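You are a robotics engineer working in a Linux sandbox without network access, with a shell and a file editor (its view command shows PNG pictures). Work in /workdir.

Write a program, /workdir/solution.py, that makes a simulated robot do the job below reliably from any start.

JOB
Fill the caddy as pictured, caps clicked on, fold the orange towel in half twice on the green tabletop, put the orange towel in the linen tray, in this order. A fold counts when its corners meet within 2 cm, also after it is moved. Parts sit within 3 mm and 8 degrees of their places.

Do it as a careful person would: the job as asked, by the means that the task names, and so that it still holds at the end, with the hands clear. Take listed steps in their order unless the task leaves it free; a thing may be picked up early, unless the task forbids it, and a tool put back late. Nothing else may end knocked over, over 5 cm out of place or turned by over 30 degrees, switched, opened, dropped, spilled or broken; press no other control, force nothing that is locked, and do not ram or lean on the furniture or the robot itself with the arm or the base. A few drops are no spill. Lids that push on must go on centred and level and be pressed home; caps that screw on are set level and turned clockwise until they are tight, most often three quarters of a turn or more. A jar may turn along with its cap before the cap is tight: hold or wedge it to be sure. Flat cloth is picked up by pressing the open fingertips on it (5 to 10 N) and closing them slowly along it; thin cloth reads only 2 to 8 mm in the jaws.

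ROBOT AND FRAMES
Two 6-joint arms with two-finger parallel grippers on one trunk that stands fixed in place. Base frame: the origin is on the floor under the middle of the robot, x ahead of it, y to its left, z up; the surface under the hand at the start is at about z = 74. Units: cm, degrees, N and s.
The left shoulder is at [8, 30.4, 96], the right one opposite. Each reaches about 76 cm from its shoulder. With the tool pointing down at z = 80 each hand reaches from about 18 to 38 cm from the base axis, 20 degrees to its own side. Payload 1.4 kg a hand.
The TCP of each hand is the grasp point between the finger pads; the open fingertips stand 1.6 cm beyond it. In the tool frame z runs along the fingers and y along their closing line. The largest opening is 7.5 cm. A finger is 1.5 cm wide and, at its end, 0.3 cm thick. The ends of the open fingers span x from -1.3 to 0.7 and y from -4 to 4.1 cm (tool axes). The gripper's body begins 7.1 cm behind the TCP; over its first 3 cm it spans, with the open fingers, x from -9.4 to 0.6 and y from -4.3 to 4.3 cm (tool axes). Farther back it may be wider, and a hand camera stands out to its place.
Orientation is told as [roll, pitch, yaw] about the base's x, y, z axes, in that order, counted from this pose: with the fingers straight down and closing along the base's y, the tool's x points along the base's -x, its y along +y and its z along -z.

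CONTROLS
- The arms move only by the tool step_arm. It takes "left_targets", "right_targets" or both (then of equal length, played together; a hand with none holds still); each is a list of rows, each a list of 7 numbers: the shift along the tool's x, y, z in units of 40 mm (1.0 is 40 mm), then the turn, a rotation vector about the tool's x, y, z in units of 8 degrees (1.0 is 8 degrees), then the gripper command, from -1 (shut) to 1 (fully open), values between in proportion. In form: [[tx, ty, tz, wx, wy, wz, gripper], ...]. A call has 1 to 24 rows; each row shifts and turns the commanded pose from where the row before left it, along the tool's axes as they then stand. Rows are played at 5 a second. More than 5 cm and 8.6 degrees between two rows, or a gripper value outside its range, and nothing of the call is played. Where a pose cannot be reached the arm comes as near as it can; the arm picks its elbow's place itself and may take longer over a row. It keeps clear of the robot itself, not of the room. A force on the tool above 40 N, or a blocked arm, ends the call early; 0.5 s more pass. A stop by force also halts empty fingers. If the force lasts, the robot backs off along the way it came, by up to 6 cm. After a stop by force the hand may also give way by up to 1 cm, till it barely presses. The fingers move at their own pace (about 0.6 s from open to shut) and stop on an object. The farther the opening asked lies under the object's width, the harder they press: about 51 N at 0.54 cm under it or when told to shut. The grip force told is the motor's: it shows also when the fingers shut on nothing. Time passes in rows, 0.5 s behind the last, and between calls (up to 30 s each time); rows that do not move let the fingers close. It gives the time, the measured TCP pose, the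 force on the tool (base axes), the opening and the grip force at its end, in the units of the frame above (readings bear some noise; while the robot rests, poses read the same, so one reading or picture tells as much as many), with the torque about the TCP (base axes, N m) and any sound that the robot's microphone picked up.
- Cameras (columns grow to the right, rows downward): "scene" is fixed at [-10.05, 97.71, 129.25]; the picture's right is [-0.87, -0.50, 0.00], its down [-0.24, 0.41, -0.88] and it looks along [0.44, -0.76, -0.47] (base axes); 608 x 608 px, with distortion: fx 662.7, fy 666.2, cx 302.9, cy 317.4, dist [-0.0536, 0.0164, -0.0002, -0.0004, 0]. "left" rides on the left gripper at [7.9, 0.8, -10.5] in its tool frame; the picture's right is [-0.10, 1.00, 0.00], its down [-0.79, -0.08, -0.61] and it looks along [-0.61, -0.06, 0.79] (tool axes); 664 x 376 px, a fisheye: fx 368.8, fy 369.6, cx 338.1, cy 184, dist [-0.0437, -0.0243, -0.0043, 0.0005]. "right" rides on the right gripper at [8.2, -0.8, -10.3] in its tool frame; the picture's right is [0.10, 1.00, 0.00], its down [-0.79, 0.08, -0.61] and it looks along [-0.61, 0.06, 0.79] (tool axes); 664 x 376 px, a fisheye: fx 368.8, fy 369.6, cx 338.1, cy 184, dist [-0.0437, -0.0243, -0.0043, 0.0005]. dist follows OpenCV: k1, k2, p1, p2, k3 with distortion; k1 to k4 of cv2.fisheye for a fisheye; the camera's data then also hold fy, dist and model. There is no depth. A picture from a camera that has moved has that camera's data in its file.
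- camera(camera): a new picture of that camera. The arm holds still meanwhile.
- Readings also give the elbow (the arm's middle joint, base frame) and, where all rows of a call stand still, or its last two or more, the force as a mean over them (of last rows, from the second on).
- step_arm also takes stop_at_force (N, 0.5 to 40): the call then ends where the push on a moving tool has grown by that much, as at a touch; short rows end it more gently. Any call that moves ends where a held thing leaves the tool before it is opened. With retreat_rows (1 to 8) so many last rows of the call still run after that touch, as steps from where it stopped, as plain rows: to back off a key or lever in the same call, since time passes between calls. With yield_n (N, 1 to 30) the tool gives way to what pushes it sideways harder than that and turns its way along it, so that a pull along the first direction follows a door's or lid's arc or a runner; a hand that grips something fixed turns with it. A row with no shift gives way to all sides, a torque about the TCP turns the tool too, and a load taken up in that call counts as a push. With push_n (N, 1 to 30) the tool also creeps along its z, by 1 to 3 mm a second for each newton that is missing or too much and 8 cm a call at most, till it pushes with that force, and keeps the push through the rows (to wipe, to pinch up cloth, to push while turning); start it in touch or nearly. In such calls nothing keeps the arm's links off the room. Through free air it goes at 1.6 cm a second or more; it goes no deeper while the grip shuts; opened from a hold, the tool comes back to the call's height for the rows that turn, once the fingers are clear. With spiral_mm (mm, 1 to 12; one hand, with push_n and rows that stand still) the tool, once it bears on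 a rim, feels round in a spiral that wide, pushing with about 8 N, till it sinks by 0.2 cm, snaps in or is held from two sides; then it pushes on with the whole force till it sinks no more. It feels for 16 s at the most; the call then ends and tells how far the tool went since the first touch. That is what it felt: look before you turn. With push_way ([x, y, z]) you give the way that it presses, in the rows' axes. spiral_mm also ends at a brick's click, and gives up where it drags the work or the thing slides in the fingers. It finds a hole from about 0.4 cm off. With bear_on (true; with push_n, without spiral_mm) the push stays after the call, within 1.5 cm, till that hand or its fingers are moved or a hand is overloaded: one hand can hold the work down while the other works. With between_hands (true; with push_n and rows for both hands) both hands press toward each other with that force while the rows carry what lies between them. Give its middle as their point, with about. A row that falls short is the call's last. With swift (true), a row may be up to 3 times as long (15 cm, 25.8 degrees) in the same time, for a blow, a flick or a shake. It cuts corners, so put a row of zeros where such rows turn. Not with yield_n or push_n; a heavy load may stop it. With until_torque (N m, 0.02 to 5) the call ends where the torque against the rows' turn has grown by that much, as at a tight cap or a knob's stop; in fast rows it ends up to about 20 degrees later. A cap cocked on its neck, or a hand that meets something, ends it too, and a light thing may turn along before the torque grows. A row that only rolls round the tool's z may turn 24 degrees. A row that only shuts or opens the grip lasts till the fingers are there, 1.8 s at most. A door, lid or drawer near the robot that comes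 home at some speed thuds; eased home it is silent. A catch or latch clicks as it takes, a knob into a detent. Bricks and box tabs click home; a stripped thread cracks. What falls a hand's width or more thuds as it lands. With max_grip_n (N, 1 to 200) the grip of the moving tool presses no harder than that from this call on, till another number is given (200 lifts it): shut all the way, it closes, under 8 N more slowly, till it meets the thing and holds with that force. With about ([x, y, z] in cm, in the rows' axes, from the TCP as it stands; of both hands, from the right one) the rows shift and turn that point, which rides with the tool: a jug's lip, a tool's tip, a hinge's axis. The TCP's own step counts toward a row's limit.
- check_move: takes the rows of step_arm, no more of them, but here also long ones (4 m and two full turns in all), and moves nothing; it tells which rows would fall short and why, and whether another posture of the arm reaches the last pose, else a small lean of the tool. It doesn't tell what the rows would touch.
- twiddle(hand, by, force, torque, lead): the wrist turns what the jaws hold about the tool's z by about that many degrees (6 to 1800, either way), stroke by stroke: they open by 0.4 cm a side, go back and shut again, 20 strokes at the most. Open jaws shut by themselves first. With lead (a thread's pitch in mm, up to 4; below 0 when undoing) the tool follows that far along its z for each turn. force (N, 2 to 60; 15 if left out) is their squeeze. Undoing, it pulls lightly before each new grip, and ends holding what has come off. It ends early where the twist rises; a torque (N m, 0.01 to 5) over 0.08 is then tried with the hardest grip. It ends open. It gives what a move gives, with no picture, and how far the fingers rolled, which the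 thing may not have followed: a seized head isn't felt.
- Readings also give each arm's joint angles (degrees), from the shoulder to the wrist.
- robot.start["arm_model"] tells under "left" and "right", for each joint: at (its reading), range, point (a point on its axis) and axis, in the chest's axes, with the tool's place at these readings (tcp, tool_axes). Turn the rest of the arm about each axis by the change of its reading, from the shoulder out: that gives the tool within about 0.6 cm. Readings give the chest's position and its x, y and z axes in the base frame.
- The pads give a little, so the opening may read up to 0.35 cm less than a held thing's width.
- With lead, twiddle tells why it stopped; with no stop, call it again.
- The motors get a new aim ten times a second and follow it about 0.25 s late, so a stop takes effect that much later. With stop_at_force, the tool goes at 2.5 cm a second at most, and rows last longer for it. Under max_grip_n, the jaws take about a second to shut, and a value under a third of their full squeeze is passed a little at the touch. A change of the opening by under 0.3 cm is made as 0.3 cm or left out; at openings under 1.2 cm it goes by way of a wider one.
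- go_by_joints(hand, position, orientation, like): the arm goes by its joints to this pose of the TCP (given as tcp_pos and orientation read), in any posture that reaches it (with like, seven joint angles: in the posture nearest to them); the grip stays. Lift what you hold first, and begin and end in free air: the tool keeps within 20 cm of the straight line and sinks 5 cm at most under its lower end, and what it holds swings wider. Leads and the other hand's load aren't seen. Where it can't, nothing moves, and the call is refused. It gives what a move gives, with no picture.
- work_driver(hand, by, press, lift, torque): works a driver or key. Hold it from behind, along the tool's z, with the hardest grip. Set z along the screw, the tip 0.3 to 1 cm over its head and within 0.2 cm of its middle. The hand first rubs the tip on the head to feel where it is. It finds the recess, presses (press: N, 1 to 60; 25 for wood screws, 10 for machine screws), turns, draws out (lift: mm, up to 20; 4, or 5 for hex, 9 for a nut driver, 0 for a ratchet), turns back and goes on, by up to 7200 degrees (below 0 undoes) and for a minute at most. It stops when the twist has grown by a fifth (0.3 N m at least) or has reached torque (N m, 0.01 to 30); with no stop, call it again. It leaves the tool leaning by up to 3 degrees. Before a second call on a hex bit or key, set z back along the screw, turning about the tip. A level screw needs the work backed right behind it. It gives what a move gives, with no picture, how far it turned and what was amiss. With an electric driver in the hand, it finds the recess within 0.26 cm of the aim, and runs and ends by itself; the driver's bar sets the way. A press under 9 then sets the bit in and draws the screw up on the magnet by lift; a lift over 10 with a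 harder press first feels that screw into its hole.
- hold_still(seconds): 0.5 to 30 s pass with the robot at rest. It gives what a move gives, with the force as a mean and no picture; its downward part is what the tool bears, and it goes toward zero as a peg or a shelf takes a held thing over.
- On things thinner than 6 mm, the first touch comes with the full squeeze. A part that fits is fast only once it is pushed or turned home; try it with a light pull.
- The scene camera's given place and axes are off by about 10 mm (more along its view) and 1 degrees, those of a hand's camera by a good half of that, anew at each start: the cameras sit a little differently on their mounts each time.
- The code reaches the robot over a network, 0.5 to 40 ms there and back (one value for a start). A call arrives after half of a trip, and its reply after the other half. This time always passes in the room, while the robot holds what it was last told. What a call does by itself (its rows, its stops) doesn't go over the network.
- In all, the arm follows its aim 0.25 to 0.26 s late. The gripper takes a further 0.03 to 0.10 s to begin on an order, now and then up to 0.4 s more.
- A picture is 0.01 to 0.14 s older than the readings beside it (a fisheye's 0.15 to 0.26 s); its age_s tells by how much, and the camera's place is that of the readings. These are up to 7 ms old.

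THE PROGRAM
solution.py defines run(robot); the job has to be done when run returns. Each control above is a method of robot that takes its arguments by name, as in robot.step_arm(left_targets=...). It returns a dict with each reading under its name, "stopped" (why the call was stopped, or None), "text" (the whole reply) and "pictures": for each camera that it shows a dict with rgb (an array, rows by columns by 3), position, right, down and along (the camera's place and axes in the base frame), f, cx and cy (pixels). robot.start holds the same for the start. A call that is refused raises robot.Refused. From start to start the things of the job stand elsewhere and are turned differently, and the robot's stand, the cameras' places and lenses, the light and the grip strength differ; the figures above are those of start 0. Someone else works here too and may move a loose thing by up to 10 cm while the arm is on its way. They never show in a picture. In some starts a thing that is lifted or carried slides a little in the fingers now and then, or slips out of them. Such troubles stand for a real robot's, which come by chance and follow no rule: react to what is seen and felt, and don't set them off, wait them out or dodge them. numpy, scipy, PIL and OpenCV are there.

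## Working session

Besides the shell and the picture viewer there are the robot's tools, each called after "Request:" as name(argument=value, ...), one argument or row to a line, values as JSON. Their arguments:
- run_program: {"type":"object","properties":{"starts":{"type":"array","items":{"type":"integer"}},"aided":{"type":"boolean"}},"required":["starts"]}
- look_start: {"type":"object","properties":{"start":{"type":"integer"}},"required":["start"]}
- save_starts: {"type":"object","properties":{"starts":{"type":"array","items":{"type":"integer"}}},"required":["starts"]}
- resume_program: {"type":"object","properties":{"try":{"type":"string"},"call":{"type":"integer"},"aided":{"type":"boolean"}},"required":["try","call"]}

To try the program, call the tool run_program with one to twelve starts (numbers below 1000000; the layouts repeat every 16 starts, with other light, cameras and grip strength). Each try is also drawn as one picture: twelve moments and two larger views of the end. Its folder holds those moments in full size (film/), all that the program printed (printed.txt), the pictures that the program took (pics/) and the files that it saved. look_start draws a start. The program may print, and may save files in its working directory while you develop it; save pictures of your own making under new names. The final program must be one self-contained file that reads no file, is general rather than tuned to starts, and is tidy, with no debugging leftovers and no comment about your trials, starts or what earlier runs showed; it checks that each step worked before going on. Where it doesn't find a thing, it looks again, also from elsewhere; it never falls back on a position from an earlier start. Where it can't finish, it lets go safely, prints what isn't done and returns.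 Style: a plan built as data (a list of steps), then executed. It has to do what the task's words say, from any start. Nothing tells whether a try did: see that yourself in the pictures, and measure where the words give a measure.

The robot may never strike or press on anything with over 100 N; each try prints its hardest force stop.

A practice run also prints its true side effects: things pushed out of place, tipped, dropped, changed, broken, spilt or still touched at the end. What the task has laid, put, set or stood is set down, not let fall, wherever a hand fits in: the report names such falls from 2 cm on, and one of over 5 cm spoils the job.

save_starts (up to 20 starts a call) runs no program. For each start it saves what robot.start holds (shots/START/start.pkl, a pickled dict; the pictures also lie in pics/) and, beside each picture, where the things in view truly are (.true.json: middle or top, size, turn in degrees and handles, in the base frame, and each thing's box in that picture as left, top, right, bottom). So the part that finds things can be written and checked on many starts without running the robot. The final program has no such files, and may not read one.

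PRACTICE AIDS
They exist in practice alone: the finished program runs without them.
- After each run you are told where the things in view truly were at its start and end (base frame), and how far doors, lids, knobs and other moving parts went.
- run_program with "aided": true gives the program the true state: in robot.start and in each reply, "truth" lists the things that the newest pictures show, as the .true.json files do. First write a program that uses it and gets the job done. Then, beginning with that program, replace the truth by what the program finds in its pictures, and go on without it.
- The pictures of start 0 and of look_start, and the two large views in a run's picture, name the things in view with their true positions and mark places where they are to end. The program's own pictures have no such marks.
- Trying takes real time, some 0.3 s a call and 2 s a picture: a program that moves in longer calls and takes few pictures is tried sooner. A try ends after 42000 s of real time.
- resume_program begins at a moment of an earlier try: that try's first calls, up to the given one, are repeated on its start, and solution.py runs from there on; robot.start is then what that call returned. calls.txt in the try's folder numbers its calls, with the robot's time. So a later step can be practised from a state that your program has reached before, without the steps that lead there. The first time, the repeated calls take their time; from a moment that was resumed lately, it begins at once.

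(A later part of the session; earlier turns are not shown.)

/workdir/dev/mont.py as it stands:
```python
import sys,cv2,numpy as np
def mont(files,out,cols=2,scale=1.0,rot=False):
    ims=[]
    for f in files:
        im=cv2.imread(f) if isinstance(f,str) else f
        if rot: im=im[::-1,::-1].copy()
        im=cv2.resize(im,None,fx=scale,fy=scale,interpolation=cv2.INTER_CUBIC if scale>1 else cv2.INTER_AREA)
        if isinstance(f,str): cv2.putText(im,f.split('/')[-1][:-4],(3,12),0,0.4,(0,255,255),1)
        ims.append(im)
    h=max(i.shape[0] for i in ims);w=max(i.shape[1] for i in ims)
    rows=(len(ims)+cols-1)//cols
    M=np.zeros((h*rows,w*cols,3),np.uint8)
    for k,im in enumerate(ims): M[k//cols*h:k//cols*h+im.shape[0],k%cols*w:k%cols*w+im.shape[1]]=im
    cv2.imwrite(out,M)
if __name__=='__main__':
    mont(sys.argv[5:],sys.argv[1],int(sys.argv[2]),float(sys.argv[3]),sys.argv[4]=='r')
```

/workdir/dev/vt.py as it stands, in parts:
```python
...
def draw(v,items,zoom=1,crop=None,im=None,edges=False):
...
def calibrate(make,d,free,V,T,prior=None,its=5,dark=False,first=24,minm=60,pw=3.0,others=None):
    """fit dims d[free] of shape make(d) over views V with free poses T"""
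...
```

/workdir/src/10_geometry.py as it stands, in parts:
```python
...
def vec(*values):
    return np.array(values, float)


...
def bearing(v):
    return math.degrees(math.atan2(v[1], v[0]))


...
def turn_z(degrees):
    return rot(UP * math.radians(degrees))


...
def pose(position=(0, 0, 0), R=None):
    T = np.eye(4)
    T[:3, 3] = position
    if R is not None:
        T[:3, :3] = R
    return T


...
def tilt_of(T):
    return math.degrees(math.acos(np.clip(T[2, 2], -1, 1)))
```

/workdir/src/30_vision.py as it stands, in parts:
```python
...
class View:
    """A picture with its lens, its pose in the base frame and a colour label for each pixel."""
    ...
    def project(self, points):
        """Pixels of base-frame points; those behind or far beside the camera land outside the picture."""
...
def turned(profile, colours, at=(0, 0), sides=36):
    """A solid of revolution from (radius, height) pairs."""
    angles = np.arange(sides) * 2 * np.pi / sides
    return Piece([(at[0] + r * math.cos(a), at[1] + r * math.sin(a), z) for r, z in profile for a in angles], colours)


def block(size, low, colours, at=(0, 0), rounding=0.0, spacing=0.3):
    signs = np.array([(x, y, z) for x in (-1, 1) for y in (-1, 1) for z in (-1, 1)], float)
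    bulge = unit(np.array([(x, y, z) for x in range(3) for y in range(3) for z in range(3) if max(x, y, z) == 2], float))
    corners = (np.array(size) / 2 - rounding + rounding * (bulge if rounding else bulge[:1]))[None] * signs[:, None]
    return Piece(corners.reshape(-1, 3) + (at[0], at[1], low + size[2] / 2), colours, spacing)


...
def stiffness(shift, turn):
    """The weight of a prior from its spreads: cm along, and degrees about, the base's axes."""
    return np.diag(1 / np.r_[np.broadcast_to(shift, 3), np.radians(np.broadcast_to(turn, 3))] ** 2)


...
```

View /workdir/v/a.png

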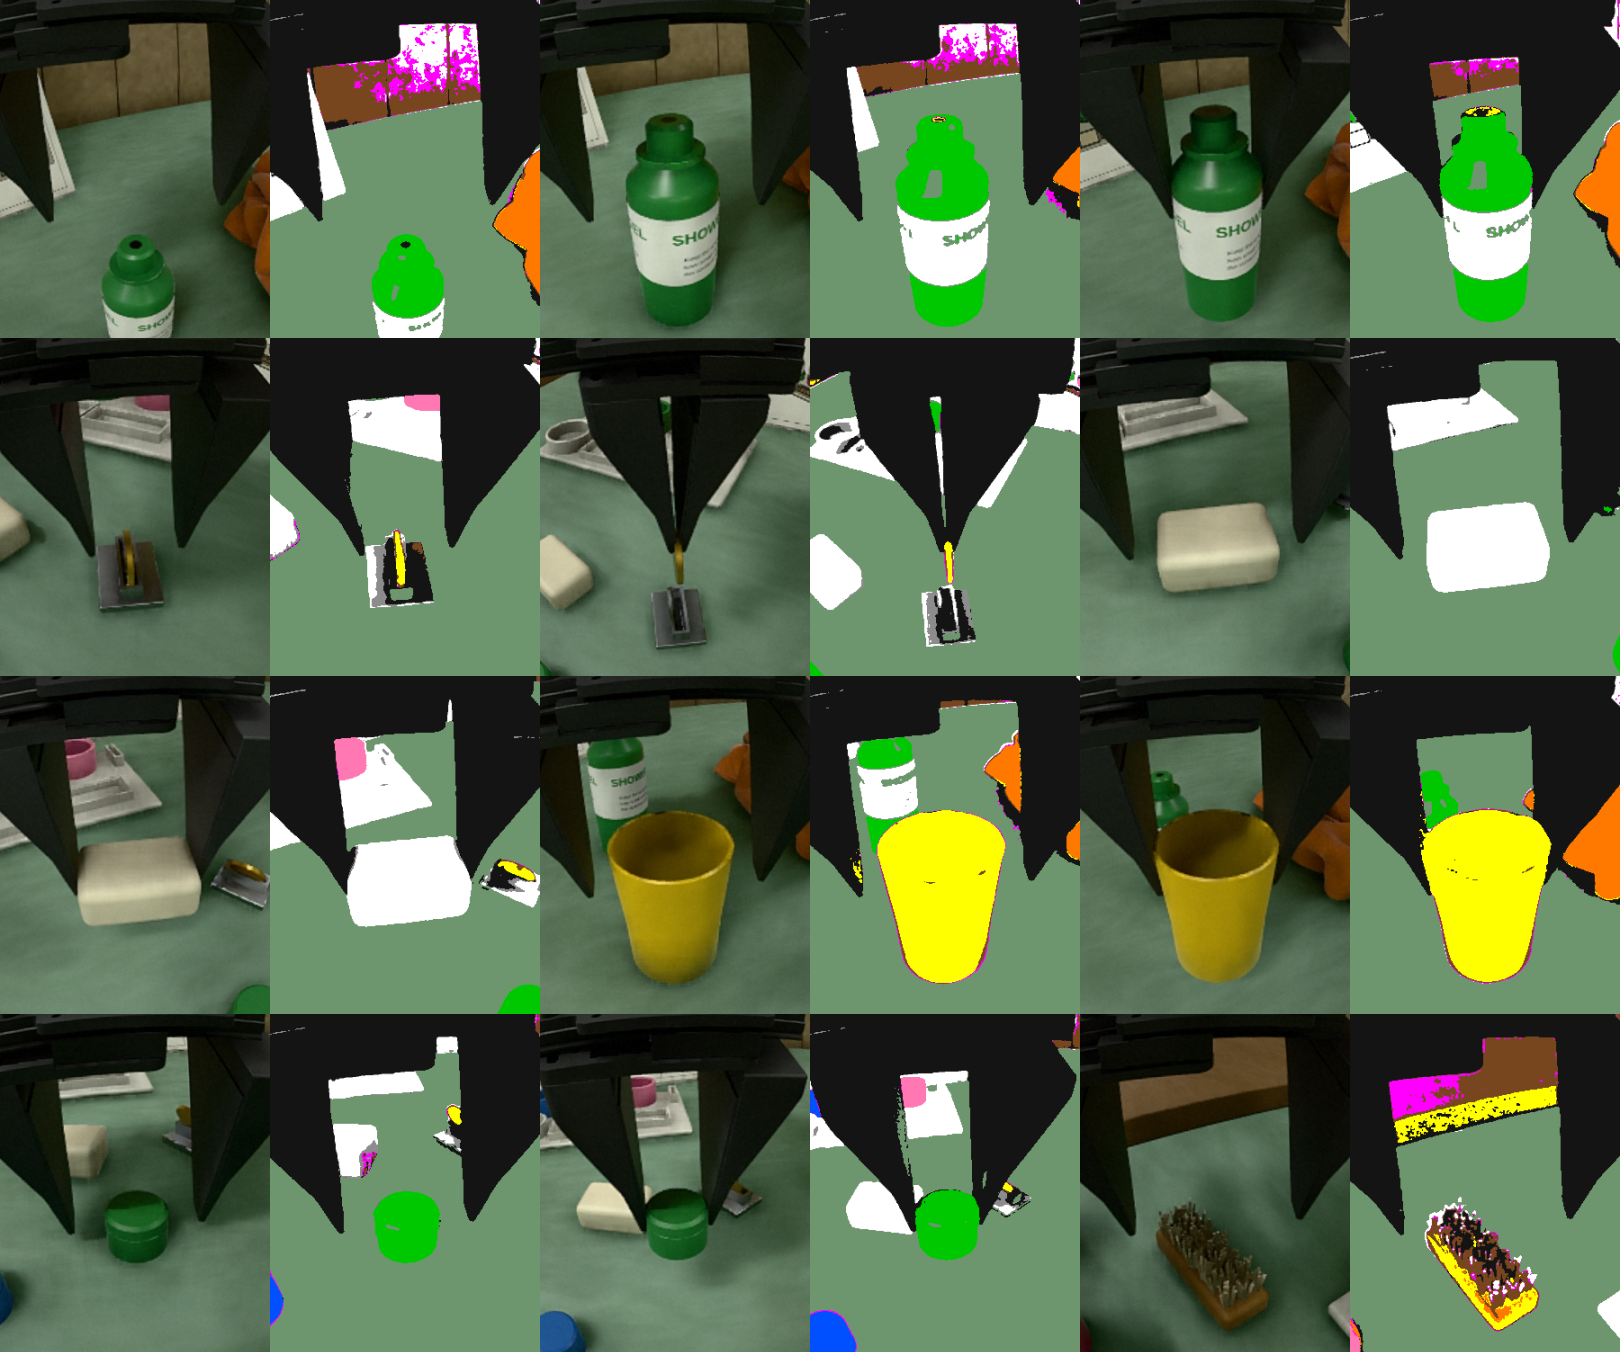

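```bash
cd /workdir && cat > dev/a10.py <<'EOF'
exec(open('dev/vt.py').read())
am,log=pickle.load(open('runs/007_start13/log.pkl','rb'))
V=[View(l['pictures']['left']) for l in log]
def bottle(d,c=GREEN):
    r=1.9
    return [turned([(r-d['ch'],0),(r,d['ch']),(r,d['l0'])],[c]),turned([(r+.01,d['l0']),(r+.01,d['l1'])],[PALE]),
      turned([(r,d['l1']),(r,d['s0']),(d['sr'],d['s1'])],[c]),turned([(d['cr'],d['c0']),(d['cr'],d['c1'])],[c]),turned([(d['nr'],d['s1']),(d['nr'],d['n1']),(d['nt'],d['top'])],[c])]
d=dict(ch=.15,l0=2.6,l1=6.0,s0=7.3,sr=1.15,s1=8.3,cr=1.3,c0=8.5,c1=8.75,nr=.9,n1=10.0,nt=.75,top=10.2)
ks=[13,14,15,16,17]
T=[pose((47.1,9.5,74+(6 if k==17 else 0))) for k in ks]
VV=[V[k] for k in ks]
d,fs=calibrate(bottle,d,list(d),VV,T,its=8,first=40,minm=40,pw=10,prior=stiffness(3,3))
for f in fs: print(f.pose[:3,3],tilt_of(f.pose),f.matched,f.share)
mont([draw(v,[(bottle(d),t)],3,(150,270),edges=True) for v,t in zip(VV,T)],'v/a.png',5,0.85)
EOF
python3 dev/a10.py
```

```text
{'ch': 0.037, 'l0': 3.181, 'l1': 6.365, 's0': 7.429, 'sr': 1.276, 's1': 8.283, 'cr': 1.342, 'c0': 8.554, 'c1': 8.797, 'nr': 0.892, 'n1': 9.776, 'nt': 0.746, 'top': 9.957} rms 0.489 3
{'ch': -0.038, 'l0': 3.137, 'l1': 6.453, 's0': 7.397, 'sr': 1.318, 's1': 8.241, 'cr': 1.337, 'c0': 8.538, 'c1': 8.775, 'nr': 0.891, 'n1': 9.754, 'nt': 0.744, 'top': 9.934} rms 0.517 3
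[47.07  9.28 73.42] 2.855965054408633 74 0.7872340425531915
[47.24  9.22 73.51] 1.4806782384050554 91 0.674074074074074
[47.27  9.25 73.49] 1.6099793561699354 111 0.7115384615384616
[47.59  9.05 73.91] 1.303316783631919 37 0.30833333333333335
[46.73  9.49 78.32] 0.5981999998912477 44 0.36363636363636365
```

View /workdir/v/a.png

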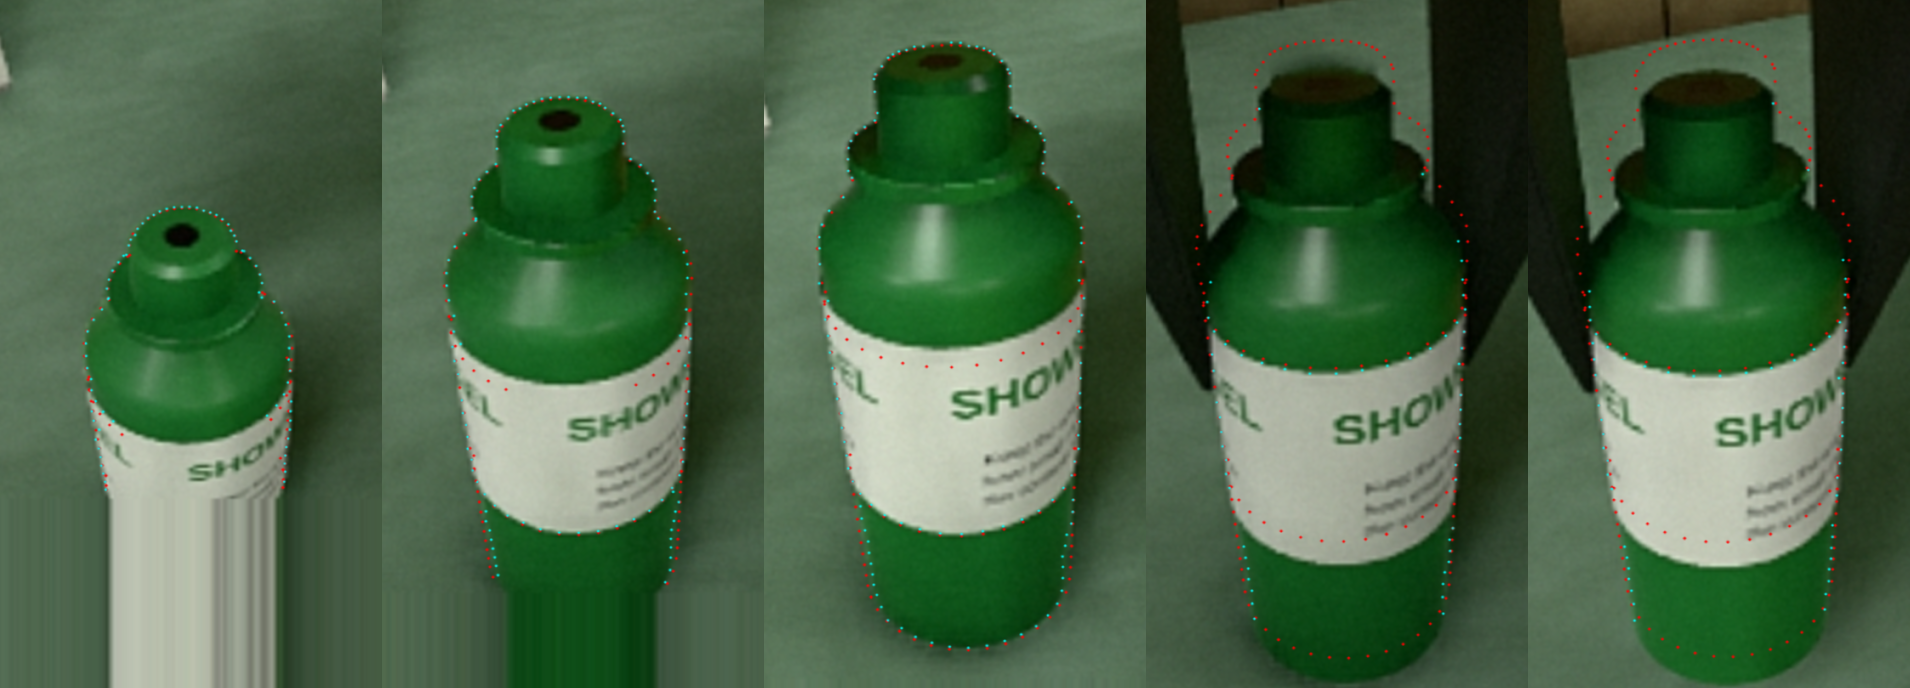

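```bash
cd /workdir && cat > dev/a10.py <<'EOF'
exec(open('dev/vt.py').read())
am,log=pickle.load(open('runs/007_start13/log.pkl','rb'))
V=[View(l['pictures']['left']) for l in log]
def bottle(d,c=GREEN):
    r=d['r']
    return [turned([(r-d['ch'],0),(r,d['ch']),(r,d['l0'])],[c]),turned([(d['lr'],d['l0']),(d['lr'],d['l1'])],[PALE]),
      turned([(r,d['l1']),(r,d['s0']),(d['sr'],d['s1'])],[c]),turned([(d['cr'],d['c0']),(d['cr'],d['c1'])],[c]),turned([(d['nr'],d['s1']),(d['nr'],d['n1']),(d['nt'],10.2)],[c])]
d=dict(r=1.87,lr=1.9,ch=.1,l0=3.25,l1=6.9,s0=7.7,sr=1.3,s1=8.5,cr=1.35,c0=8.8,c1=9.0,nr=.9,n1=10.02,nt=.75)
ks=[13,14,15,16,17]
T=[pose((47.1,9.3,73.3+(4.3 if k==17 else 0))) for k in ks]
VV=[V[k] for k in ks]
d,fs=calibrate(bottle,d,list(d),VV,T,its=12,first=24,minm=40,pw=10,prior=stiffness(3,3))
for f in fs: print(f.pose[:3,3],tilt_of(f.pose),f.matched,f.share)
mont([draw(v,[(bottle(d),t)],3,(150,270),edges=True) for v,t in zip(VV,T)],'v/a.png',5,0.85)
EOF
python3 dev/a10.py; python3 - <<'EOF'
import json
for t in json.load(open('/workdir/shots/0/pics/000_scene.true.json'))['things']: print(t)
EOF
```

```text
{'r': 1.862, 'lr': 1.926, 'ch': -0.069, 'l0': 3.351, 'l1': 6.986, 's0': 7.735, 'sr': 1.299, 's1': 8.499, 'cr': 1.322, 'c0': 8.829, 'c1': 9.063, 'nr': 0.879, 'n1': 10.048, 'nt': 0.769} rms 0.482 5
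{'r': 1.891, 'lr': 1.937, 'ch': 0.033, 'l0': 3.337, 'l1': 6.936, 's0': 7.71, 'sr': 1.31, 's1': 8.473, 'cr': 1.344, 'c0': 8.797, 'c1': 9.049, 'nr': 0.894, 'n1': 10.03, 'nt': 0.765} rms 0.466 5
[47.2   9.21 73.32] 0.8029823747714071 73 0.7604166666666666
[47.4   9.14 73.28] 0.8124770207267273 110 0.7971014492753623
[47.49  9.13 73.26] 1.098506131904932 127 0.8246753246753247
[47.55  9.06 73.1 ] 0.6454224167078952 72 0.7128712871287128
[46.6   9.54 77.49] 2.4344920060806428 86 0.819047619047619
{'name': 'shampoo bottle', 'centre': [19.2, 56.8, 79.1], 'size': [3.8, 3.8, 10.2], 'yaw': -134.0, 'tilt': 0, 'foot_top_z': [74.0, 84.2], 'box': [237, 477, 277, 569]}
{'name': 'shower gel bottle', 'centre': [36.9, 20.3, 79.1], 'size': [3.8, 3.8, 10.2], 'yaw': 151.0, 'tilt': 0, 'foot_top_z': [74.0, 84.2], 'box': [281, 297, 306, 363]}
{'name': 'conditioner bottle', 'centre': [21.8, 31.2, 79.1], 'size': [3.8, 3.8, 10.2], 'yaw': 36.0, 'tilt': 0, 'foot_top_z': [74.0, 84.2], 'box': [333, 355, 363, 415]}
{'name': 'tooth mug', 'centre': [19.0, 41.0, 77.5], 'size': [5.0, 4.9, 7.0], 'yaw': -3.0, 'tilt': 0, 'foot_top_z': [74.0, 81.0], 'box': [311, 412, 350, 483]}
{'name': 'guest soap', 'centre': [34.1, 50.4, 75.1], 'size': [5.0, 3.4, 2.2], 'yaw': -88.0, 'tilt': 0, 'foot_top_z': [74.0, 76.2], 'box': [164, 446, 209, 488]}
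{'name': 'small nail brush', 'centre': [27.1, 49.6, 75.2], 'size': [6.4, 2.4, 2.5], 'yaw': 32.0, 'tilt': 0, 'foot_top_z': [74.0, 76.5], 'box': [208, 467, 264, 496]}
{'name': 'shower coin', 'centre': [28.3, 24.3, 75.8], 'size': [0.3, 2.6, 2.6], 'yaw': -100.0, 'tilt': 10, 'foot_top_z': [74.3, 77.3], 'box': [322, 366, 335, 380]}
{'name': 'blue bottle cap', 'centre': [29.1, 12.2, 75.0], 'size': [2.7, 2.7, 2.0], 'yaw': 49.0, 'tilt': 0, 'foot_top_z': [74.0, 76.0], 'box': [351, 334, 368, 352]}
{'name': 'green bottle cap', 'centre': [44.3, 18.5, 75.0], 'size': [2.7, 2.7, 2.0], 'yaw': 83.0, 'tilt': 0, 'foot_top_z': [74.0, 76.0], 'box': [253, 327, 269, 345]}
{'name': 'pink bottle cap', 'centre': [27.5, 37.0, 75.0], 'size': [2.7, 2.7, 2.0], 'yaw': 96.0, 'tilt': 0, 'foot_top_z': [74.0, 76.0], 'box': [279, 415, 299, 439]}
{'name': 'orange towel', 'centre': [40.3, -12.3, 76.0], 'corners': [[30.5, -15.4, 74.4], [47.7, -24.2, 74.3], [44.4, -2.9, 75.9], [33.3, 2.5, 74.3]], 'top_z': 79.9, 'own_corners': [[39.9, -6.4, 74.2], [48.2, -20.5, 74.3], [40.5, -25.2, 75.0], [33.3, 2.5, 74.3]], 'lies_open': 0.26, 'box': [317, 235, 418, 317]}
{'name': 'green tabletop', 'top': [47.0, -1.0, 74.0], 'size': [132.0, 68.0], 'yaw': 90.0}
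{'name': 'kit basket', 'top': [37.0, -36.2, 74.4], 'size': [20.4, 30.4], 'yaw': -98.0}
{'name': 'linen tray', 'centre': [37.0, -36.2, 76.2], 'size': [21.0, 31.0, 4.5], 'yaw': -98.0, 'tilt': 0, 'foot_top_z': [74.0, 78.5], 'box': [342, 200, 506, 266]}
{'name': 'token holder', 'centre': [28.5, 24.2, 74.7], 'size': [3.0, 4.0, 1.4], 'yaw': -100.0, 'tilt': 0, 'foot_top_z': [74.0, 75.4], 'box': [311, 371, 333, 393]}
{'name': 'shower caddy', 'centre': [45.0, 36.5, 75.7], 'size': [21.6, 12.4, 3.4], 'yaw': -90.0, 'tilt': 0, 'foot_top_z': [74.0, 77.4], 'box': [105, 342, 264, 445]}
```

View /workdir/v/a.png

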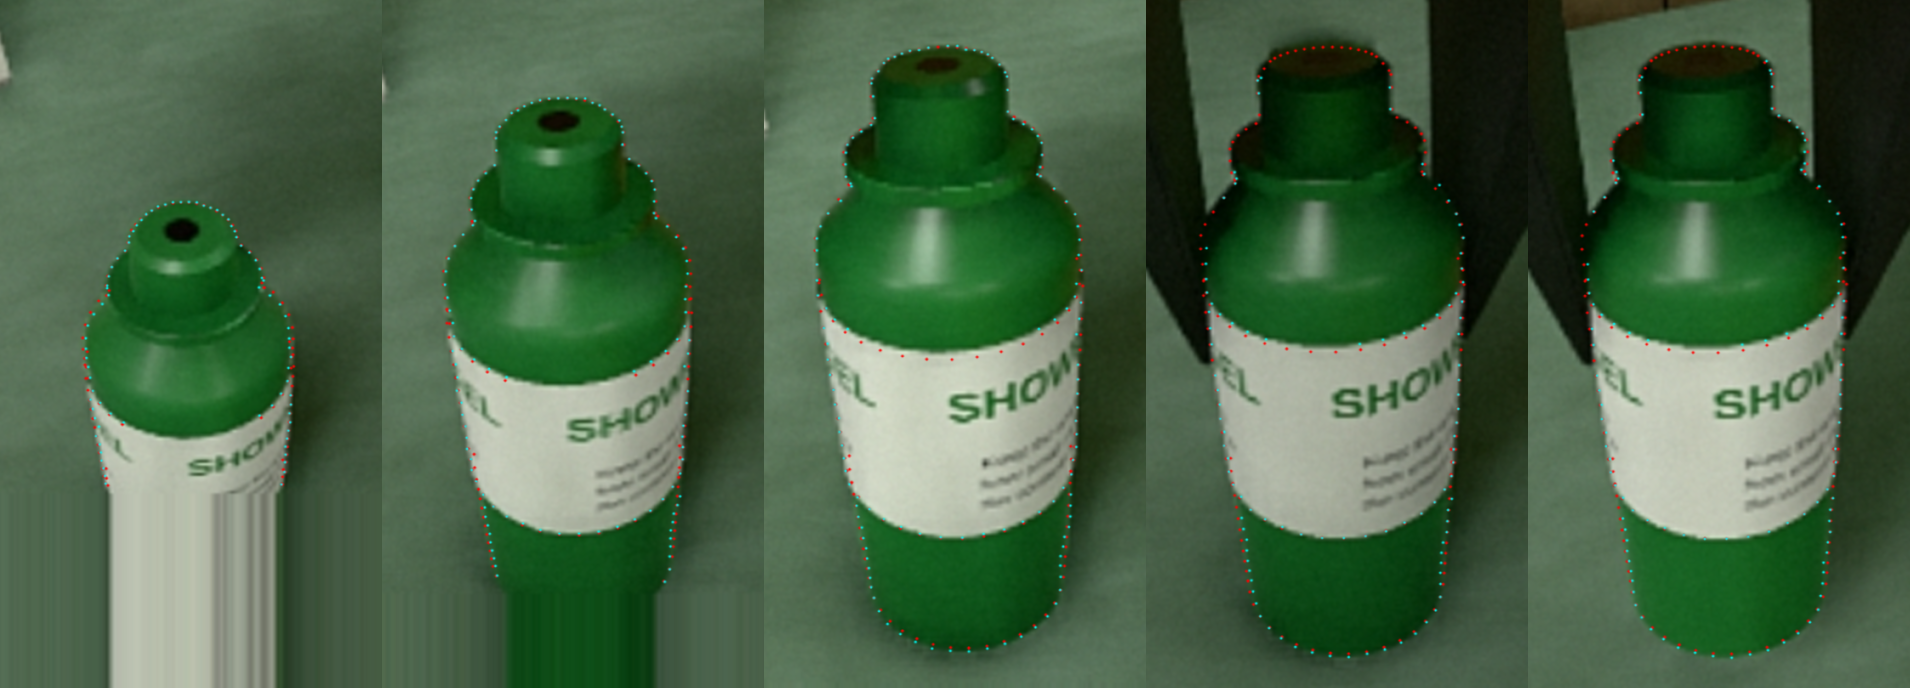

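```bash
cd /workdir && cat > dev/a11.py <<'EOF'
exec(open('dev/vt.py').read())
am,log=pickle.load(open('runs/007_start13/log.pkl','rb'))
V=[View(l['pictures']['left']) for l in log]
ims=[]
def job(make,d,free,ks,T,crop,**k):
    VV=[V[k] for k in ks]
    d,fs=calibrate(make,d,free,VV,T,its=8,first=30,minm=15,pw=10,prior=stiffness(2,[2,2,10]),**k)
    for f in fs: print(f.pose[:3,3],round(tilt_of(f.pose),1),round(bearing(f.pose[:3,0]),1),f.matched,round(f.share,2))
    for v,t in zip(VV,T): ims.append(draw(v,[(make(d),t)],380/crop,(crop,crop),edges=True))
mug=lambda d:[turned([(d['f'],0),(2.5,d['h']-0.05),(2.45,d['h'])],[YELLOW])]
job(mug,dict(f=2.2,h=7),['f','h'],[28,29,30,31,32],[pose((36.3,10.5,73.3+(4.5 if k==4 else 0))) for k in range(5)],220)
cap=lambda d:[turned([(1.35,0),(1.35,d['a']),(d['t'],d['h'])],[GREEN])]
job(cap,dict(a=1.8,t=1.15,h=2),['a','t','h'],[33,34,35,36,37],[pose((29.9,29.5,73.3+(4.5 if k==4 else 0))) for k in range(5)],100)
soap=lambda d:[block((5,d['w'],d['h']),0,[PALE,GREY],rounding=d['r'])]
job(soap,dict(r=.45,w=3.4,h=2.2),['r','w','h'],[23,24,25,26,27],[pose((37.2,33.3,73.3+(4.5 if k==4 else 0)),turn_z(-106)) for k in range(5)],170)
mont(ims,'v/a.png',5,1)
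EOF
python3 dev/a11.py
```

```text
{'f': 2.166, 'h': 7.129} rms 0.518 5
{'f': 2.174, 'h': 7.127} rms 0.530 5
[36.59 10.28 73.08] 0.7 -3.8 66 0.93
[36.57 10.24 73.08] 1.7 0.0 80 0.93
[36.64 10.28 73.1 ] 1.5 2.1 78 0.92
[36.66 10.07 73.05] 2.1 2.2 55 0.81
[36.13 10.45 78.05] 2.0 -5.1 59 0.87
{'a': 1.873, 't': 1.236, 'h': 1.989} rms 0.390 5
{'a': 1.87, 't': 1.232, 'h': 1.99} rms 0.396 5
[30.26 29.34 73.01] 0.7 2.8 48 1.0
[30.39 29.36 73.01] 0.7 2.1 50 1.0
[30.4  29.4  73.06] 0.5 0.8 49 0.98
[30.45 29.36 73.  ] 0.5 -0.0 23 1.0
[29.88 29.37 78.42] 1.2 -0.1 32 1.0
{'r': 0.51, 'w': 3.389, 'h': 2.137} rms 0.298 5
{'r': 0.51, 'w': 3.389, 'h': 2.137} rms 0.297 5
[37.32 33.03 73.26] 0.8 -105.1 72 1.0
[37.41 33.09 73.24] 0.9 -104.7 71 1.0
[37.45 33.12 73.21] 0.6 -104.9 72 0.99
[37.44 33.03 73.24] 0.6 -105.1 51 1.0
[36.8  32.99 78.48] 1.0 -105.1 51 0.98
```

View /workdir/v/a.png

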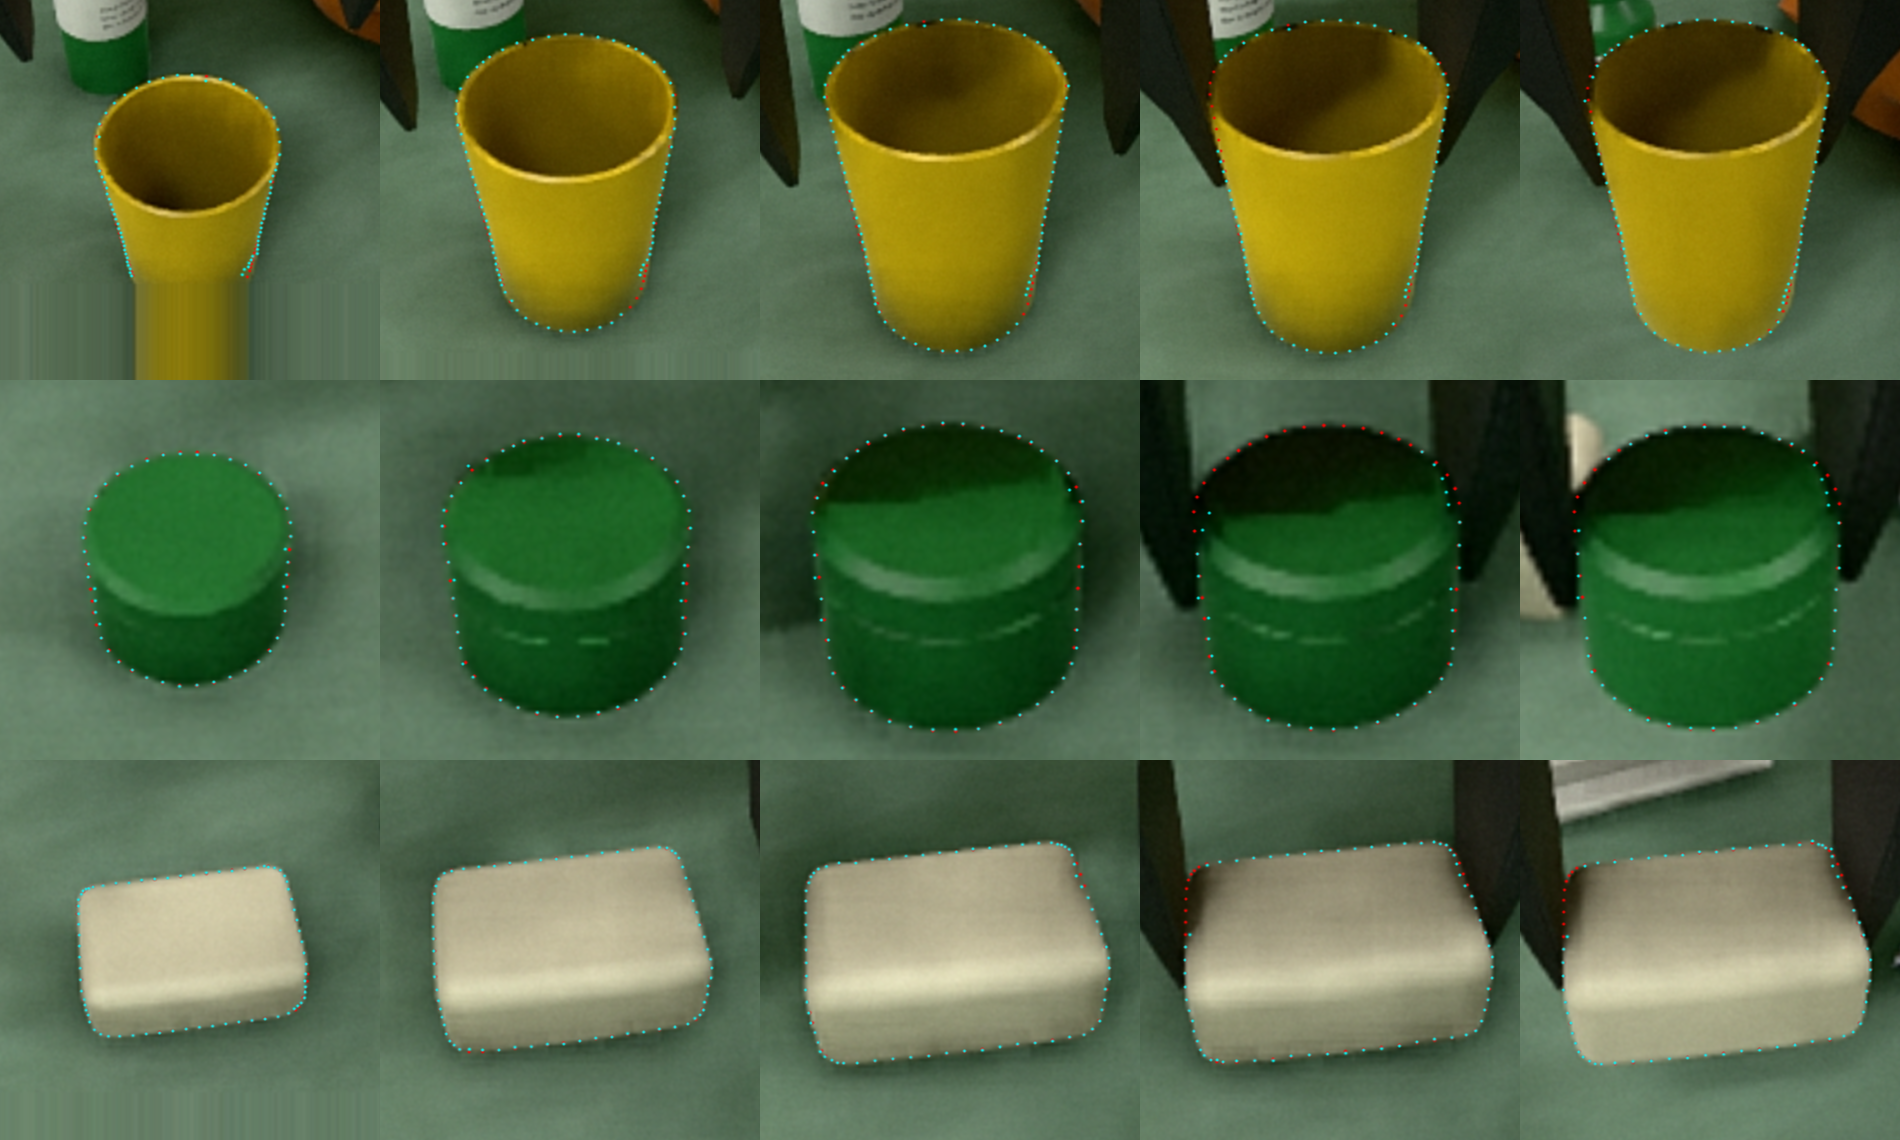

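```bash
cd /workdir && cat > dev/a12.py <<'EOF'
exec(open('dev/vt.py').read())
am,log=pickle.load(open('runs/007_start13/log.pkl','rb'))
V=[View(l['pictures']['left']) for l in log]
ims=[]
def crop(k,p,w,g=1.6):
    v=V[k];c=v.project(vec(*p))
    im=cv2.getRectSubPix(v.rgb[...,::-1].copy(),(w,w),tuple(map(float,c)))
    im=(255*(im/255*g).clip(0,1)**0.8).astype(np.uint8)[::-1,::-1]
    ims.append(cv2.resize(im,(460,460),interpolation=cv2.INTER_CUBIC))
for k in (18,20,21,22): crop(k,(38.6,24.3,74.5+(2 if k==22 else 0)),120+(50 if k==22 else 0))
for k in (25,35): crop(k,(38.6,24.3,74.5),100)
for k in (38,39): crop(k,(45.4,51.8,74.3),170)
mont(ims,'v/a.png',4,1)
EOF
python3 dev/a12.py
```

```text
(no output)
```

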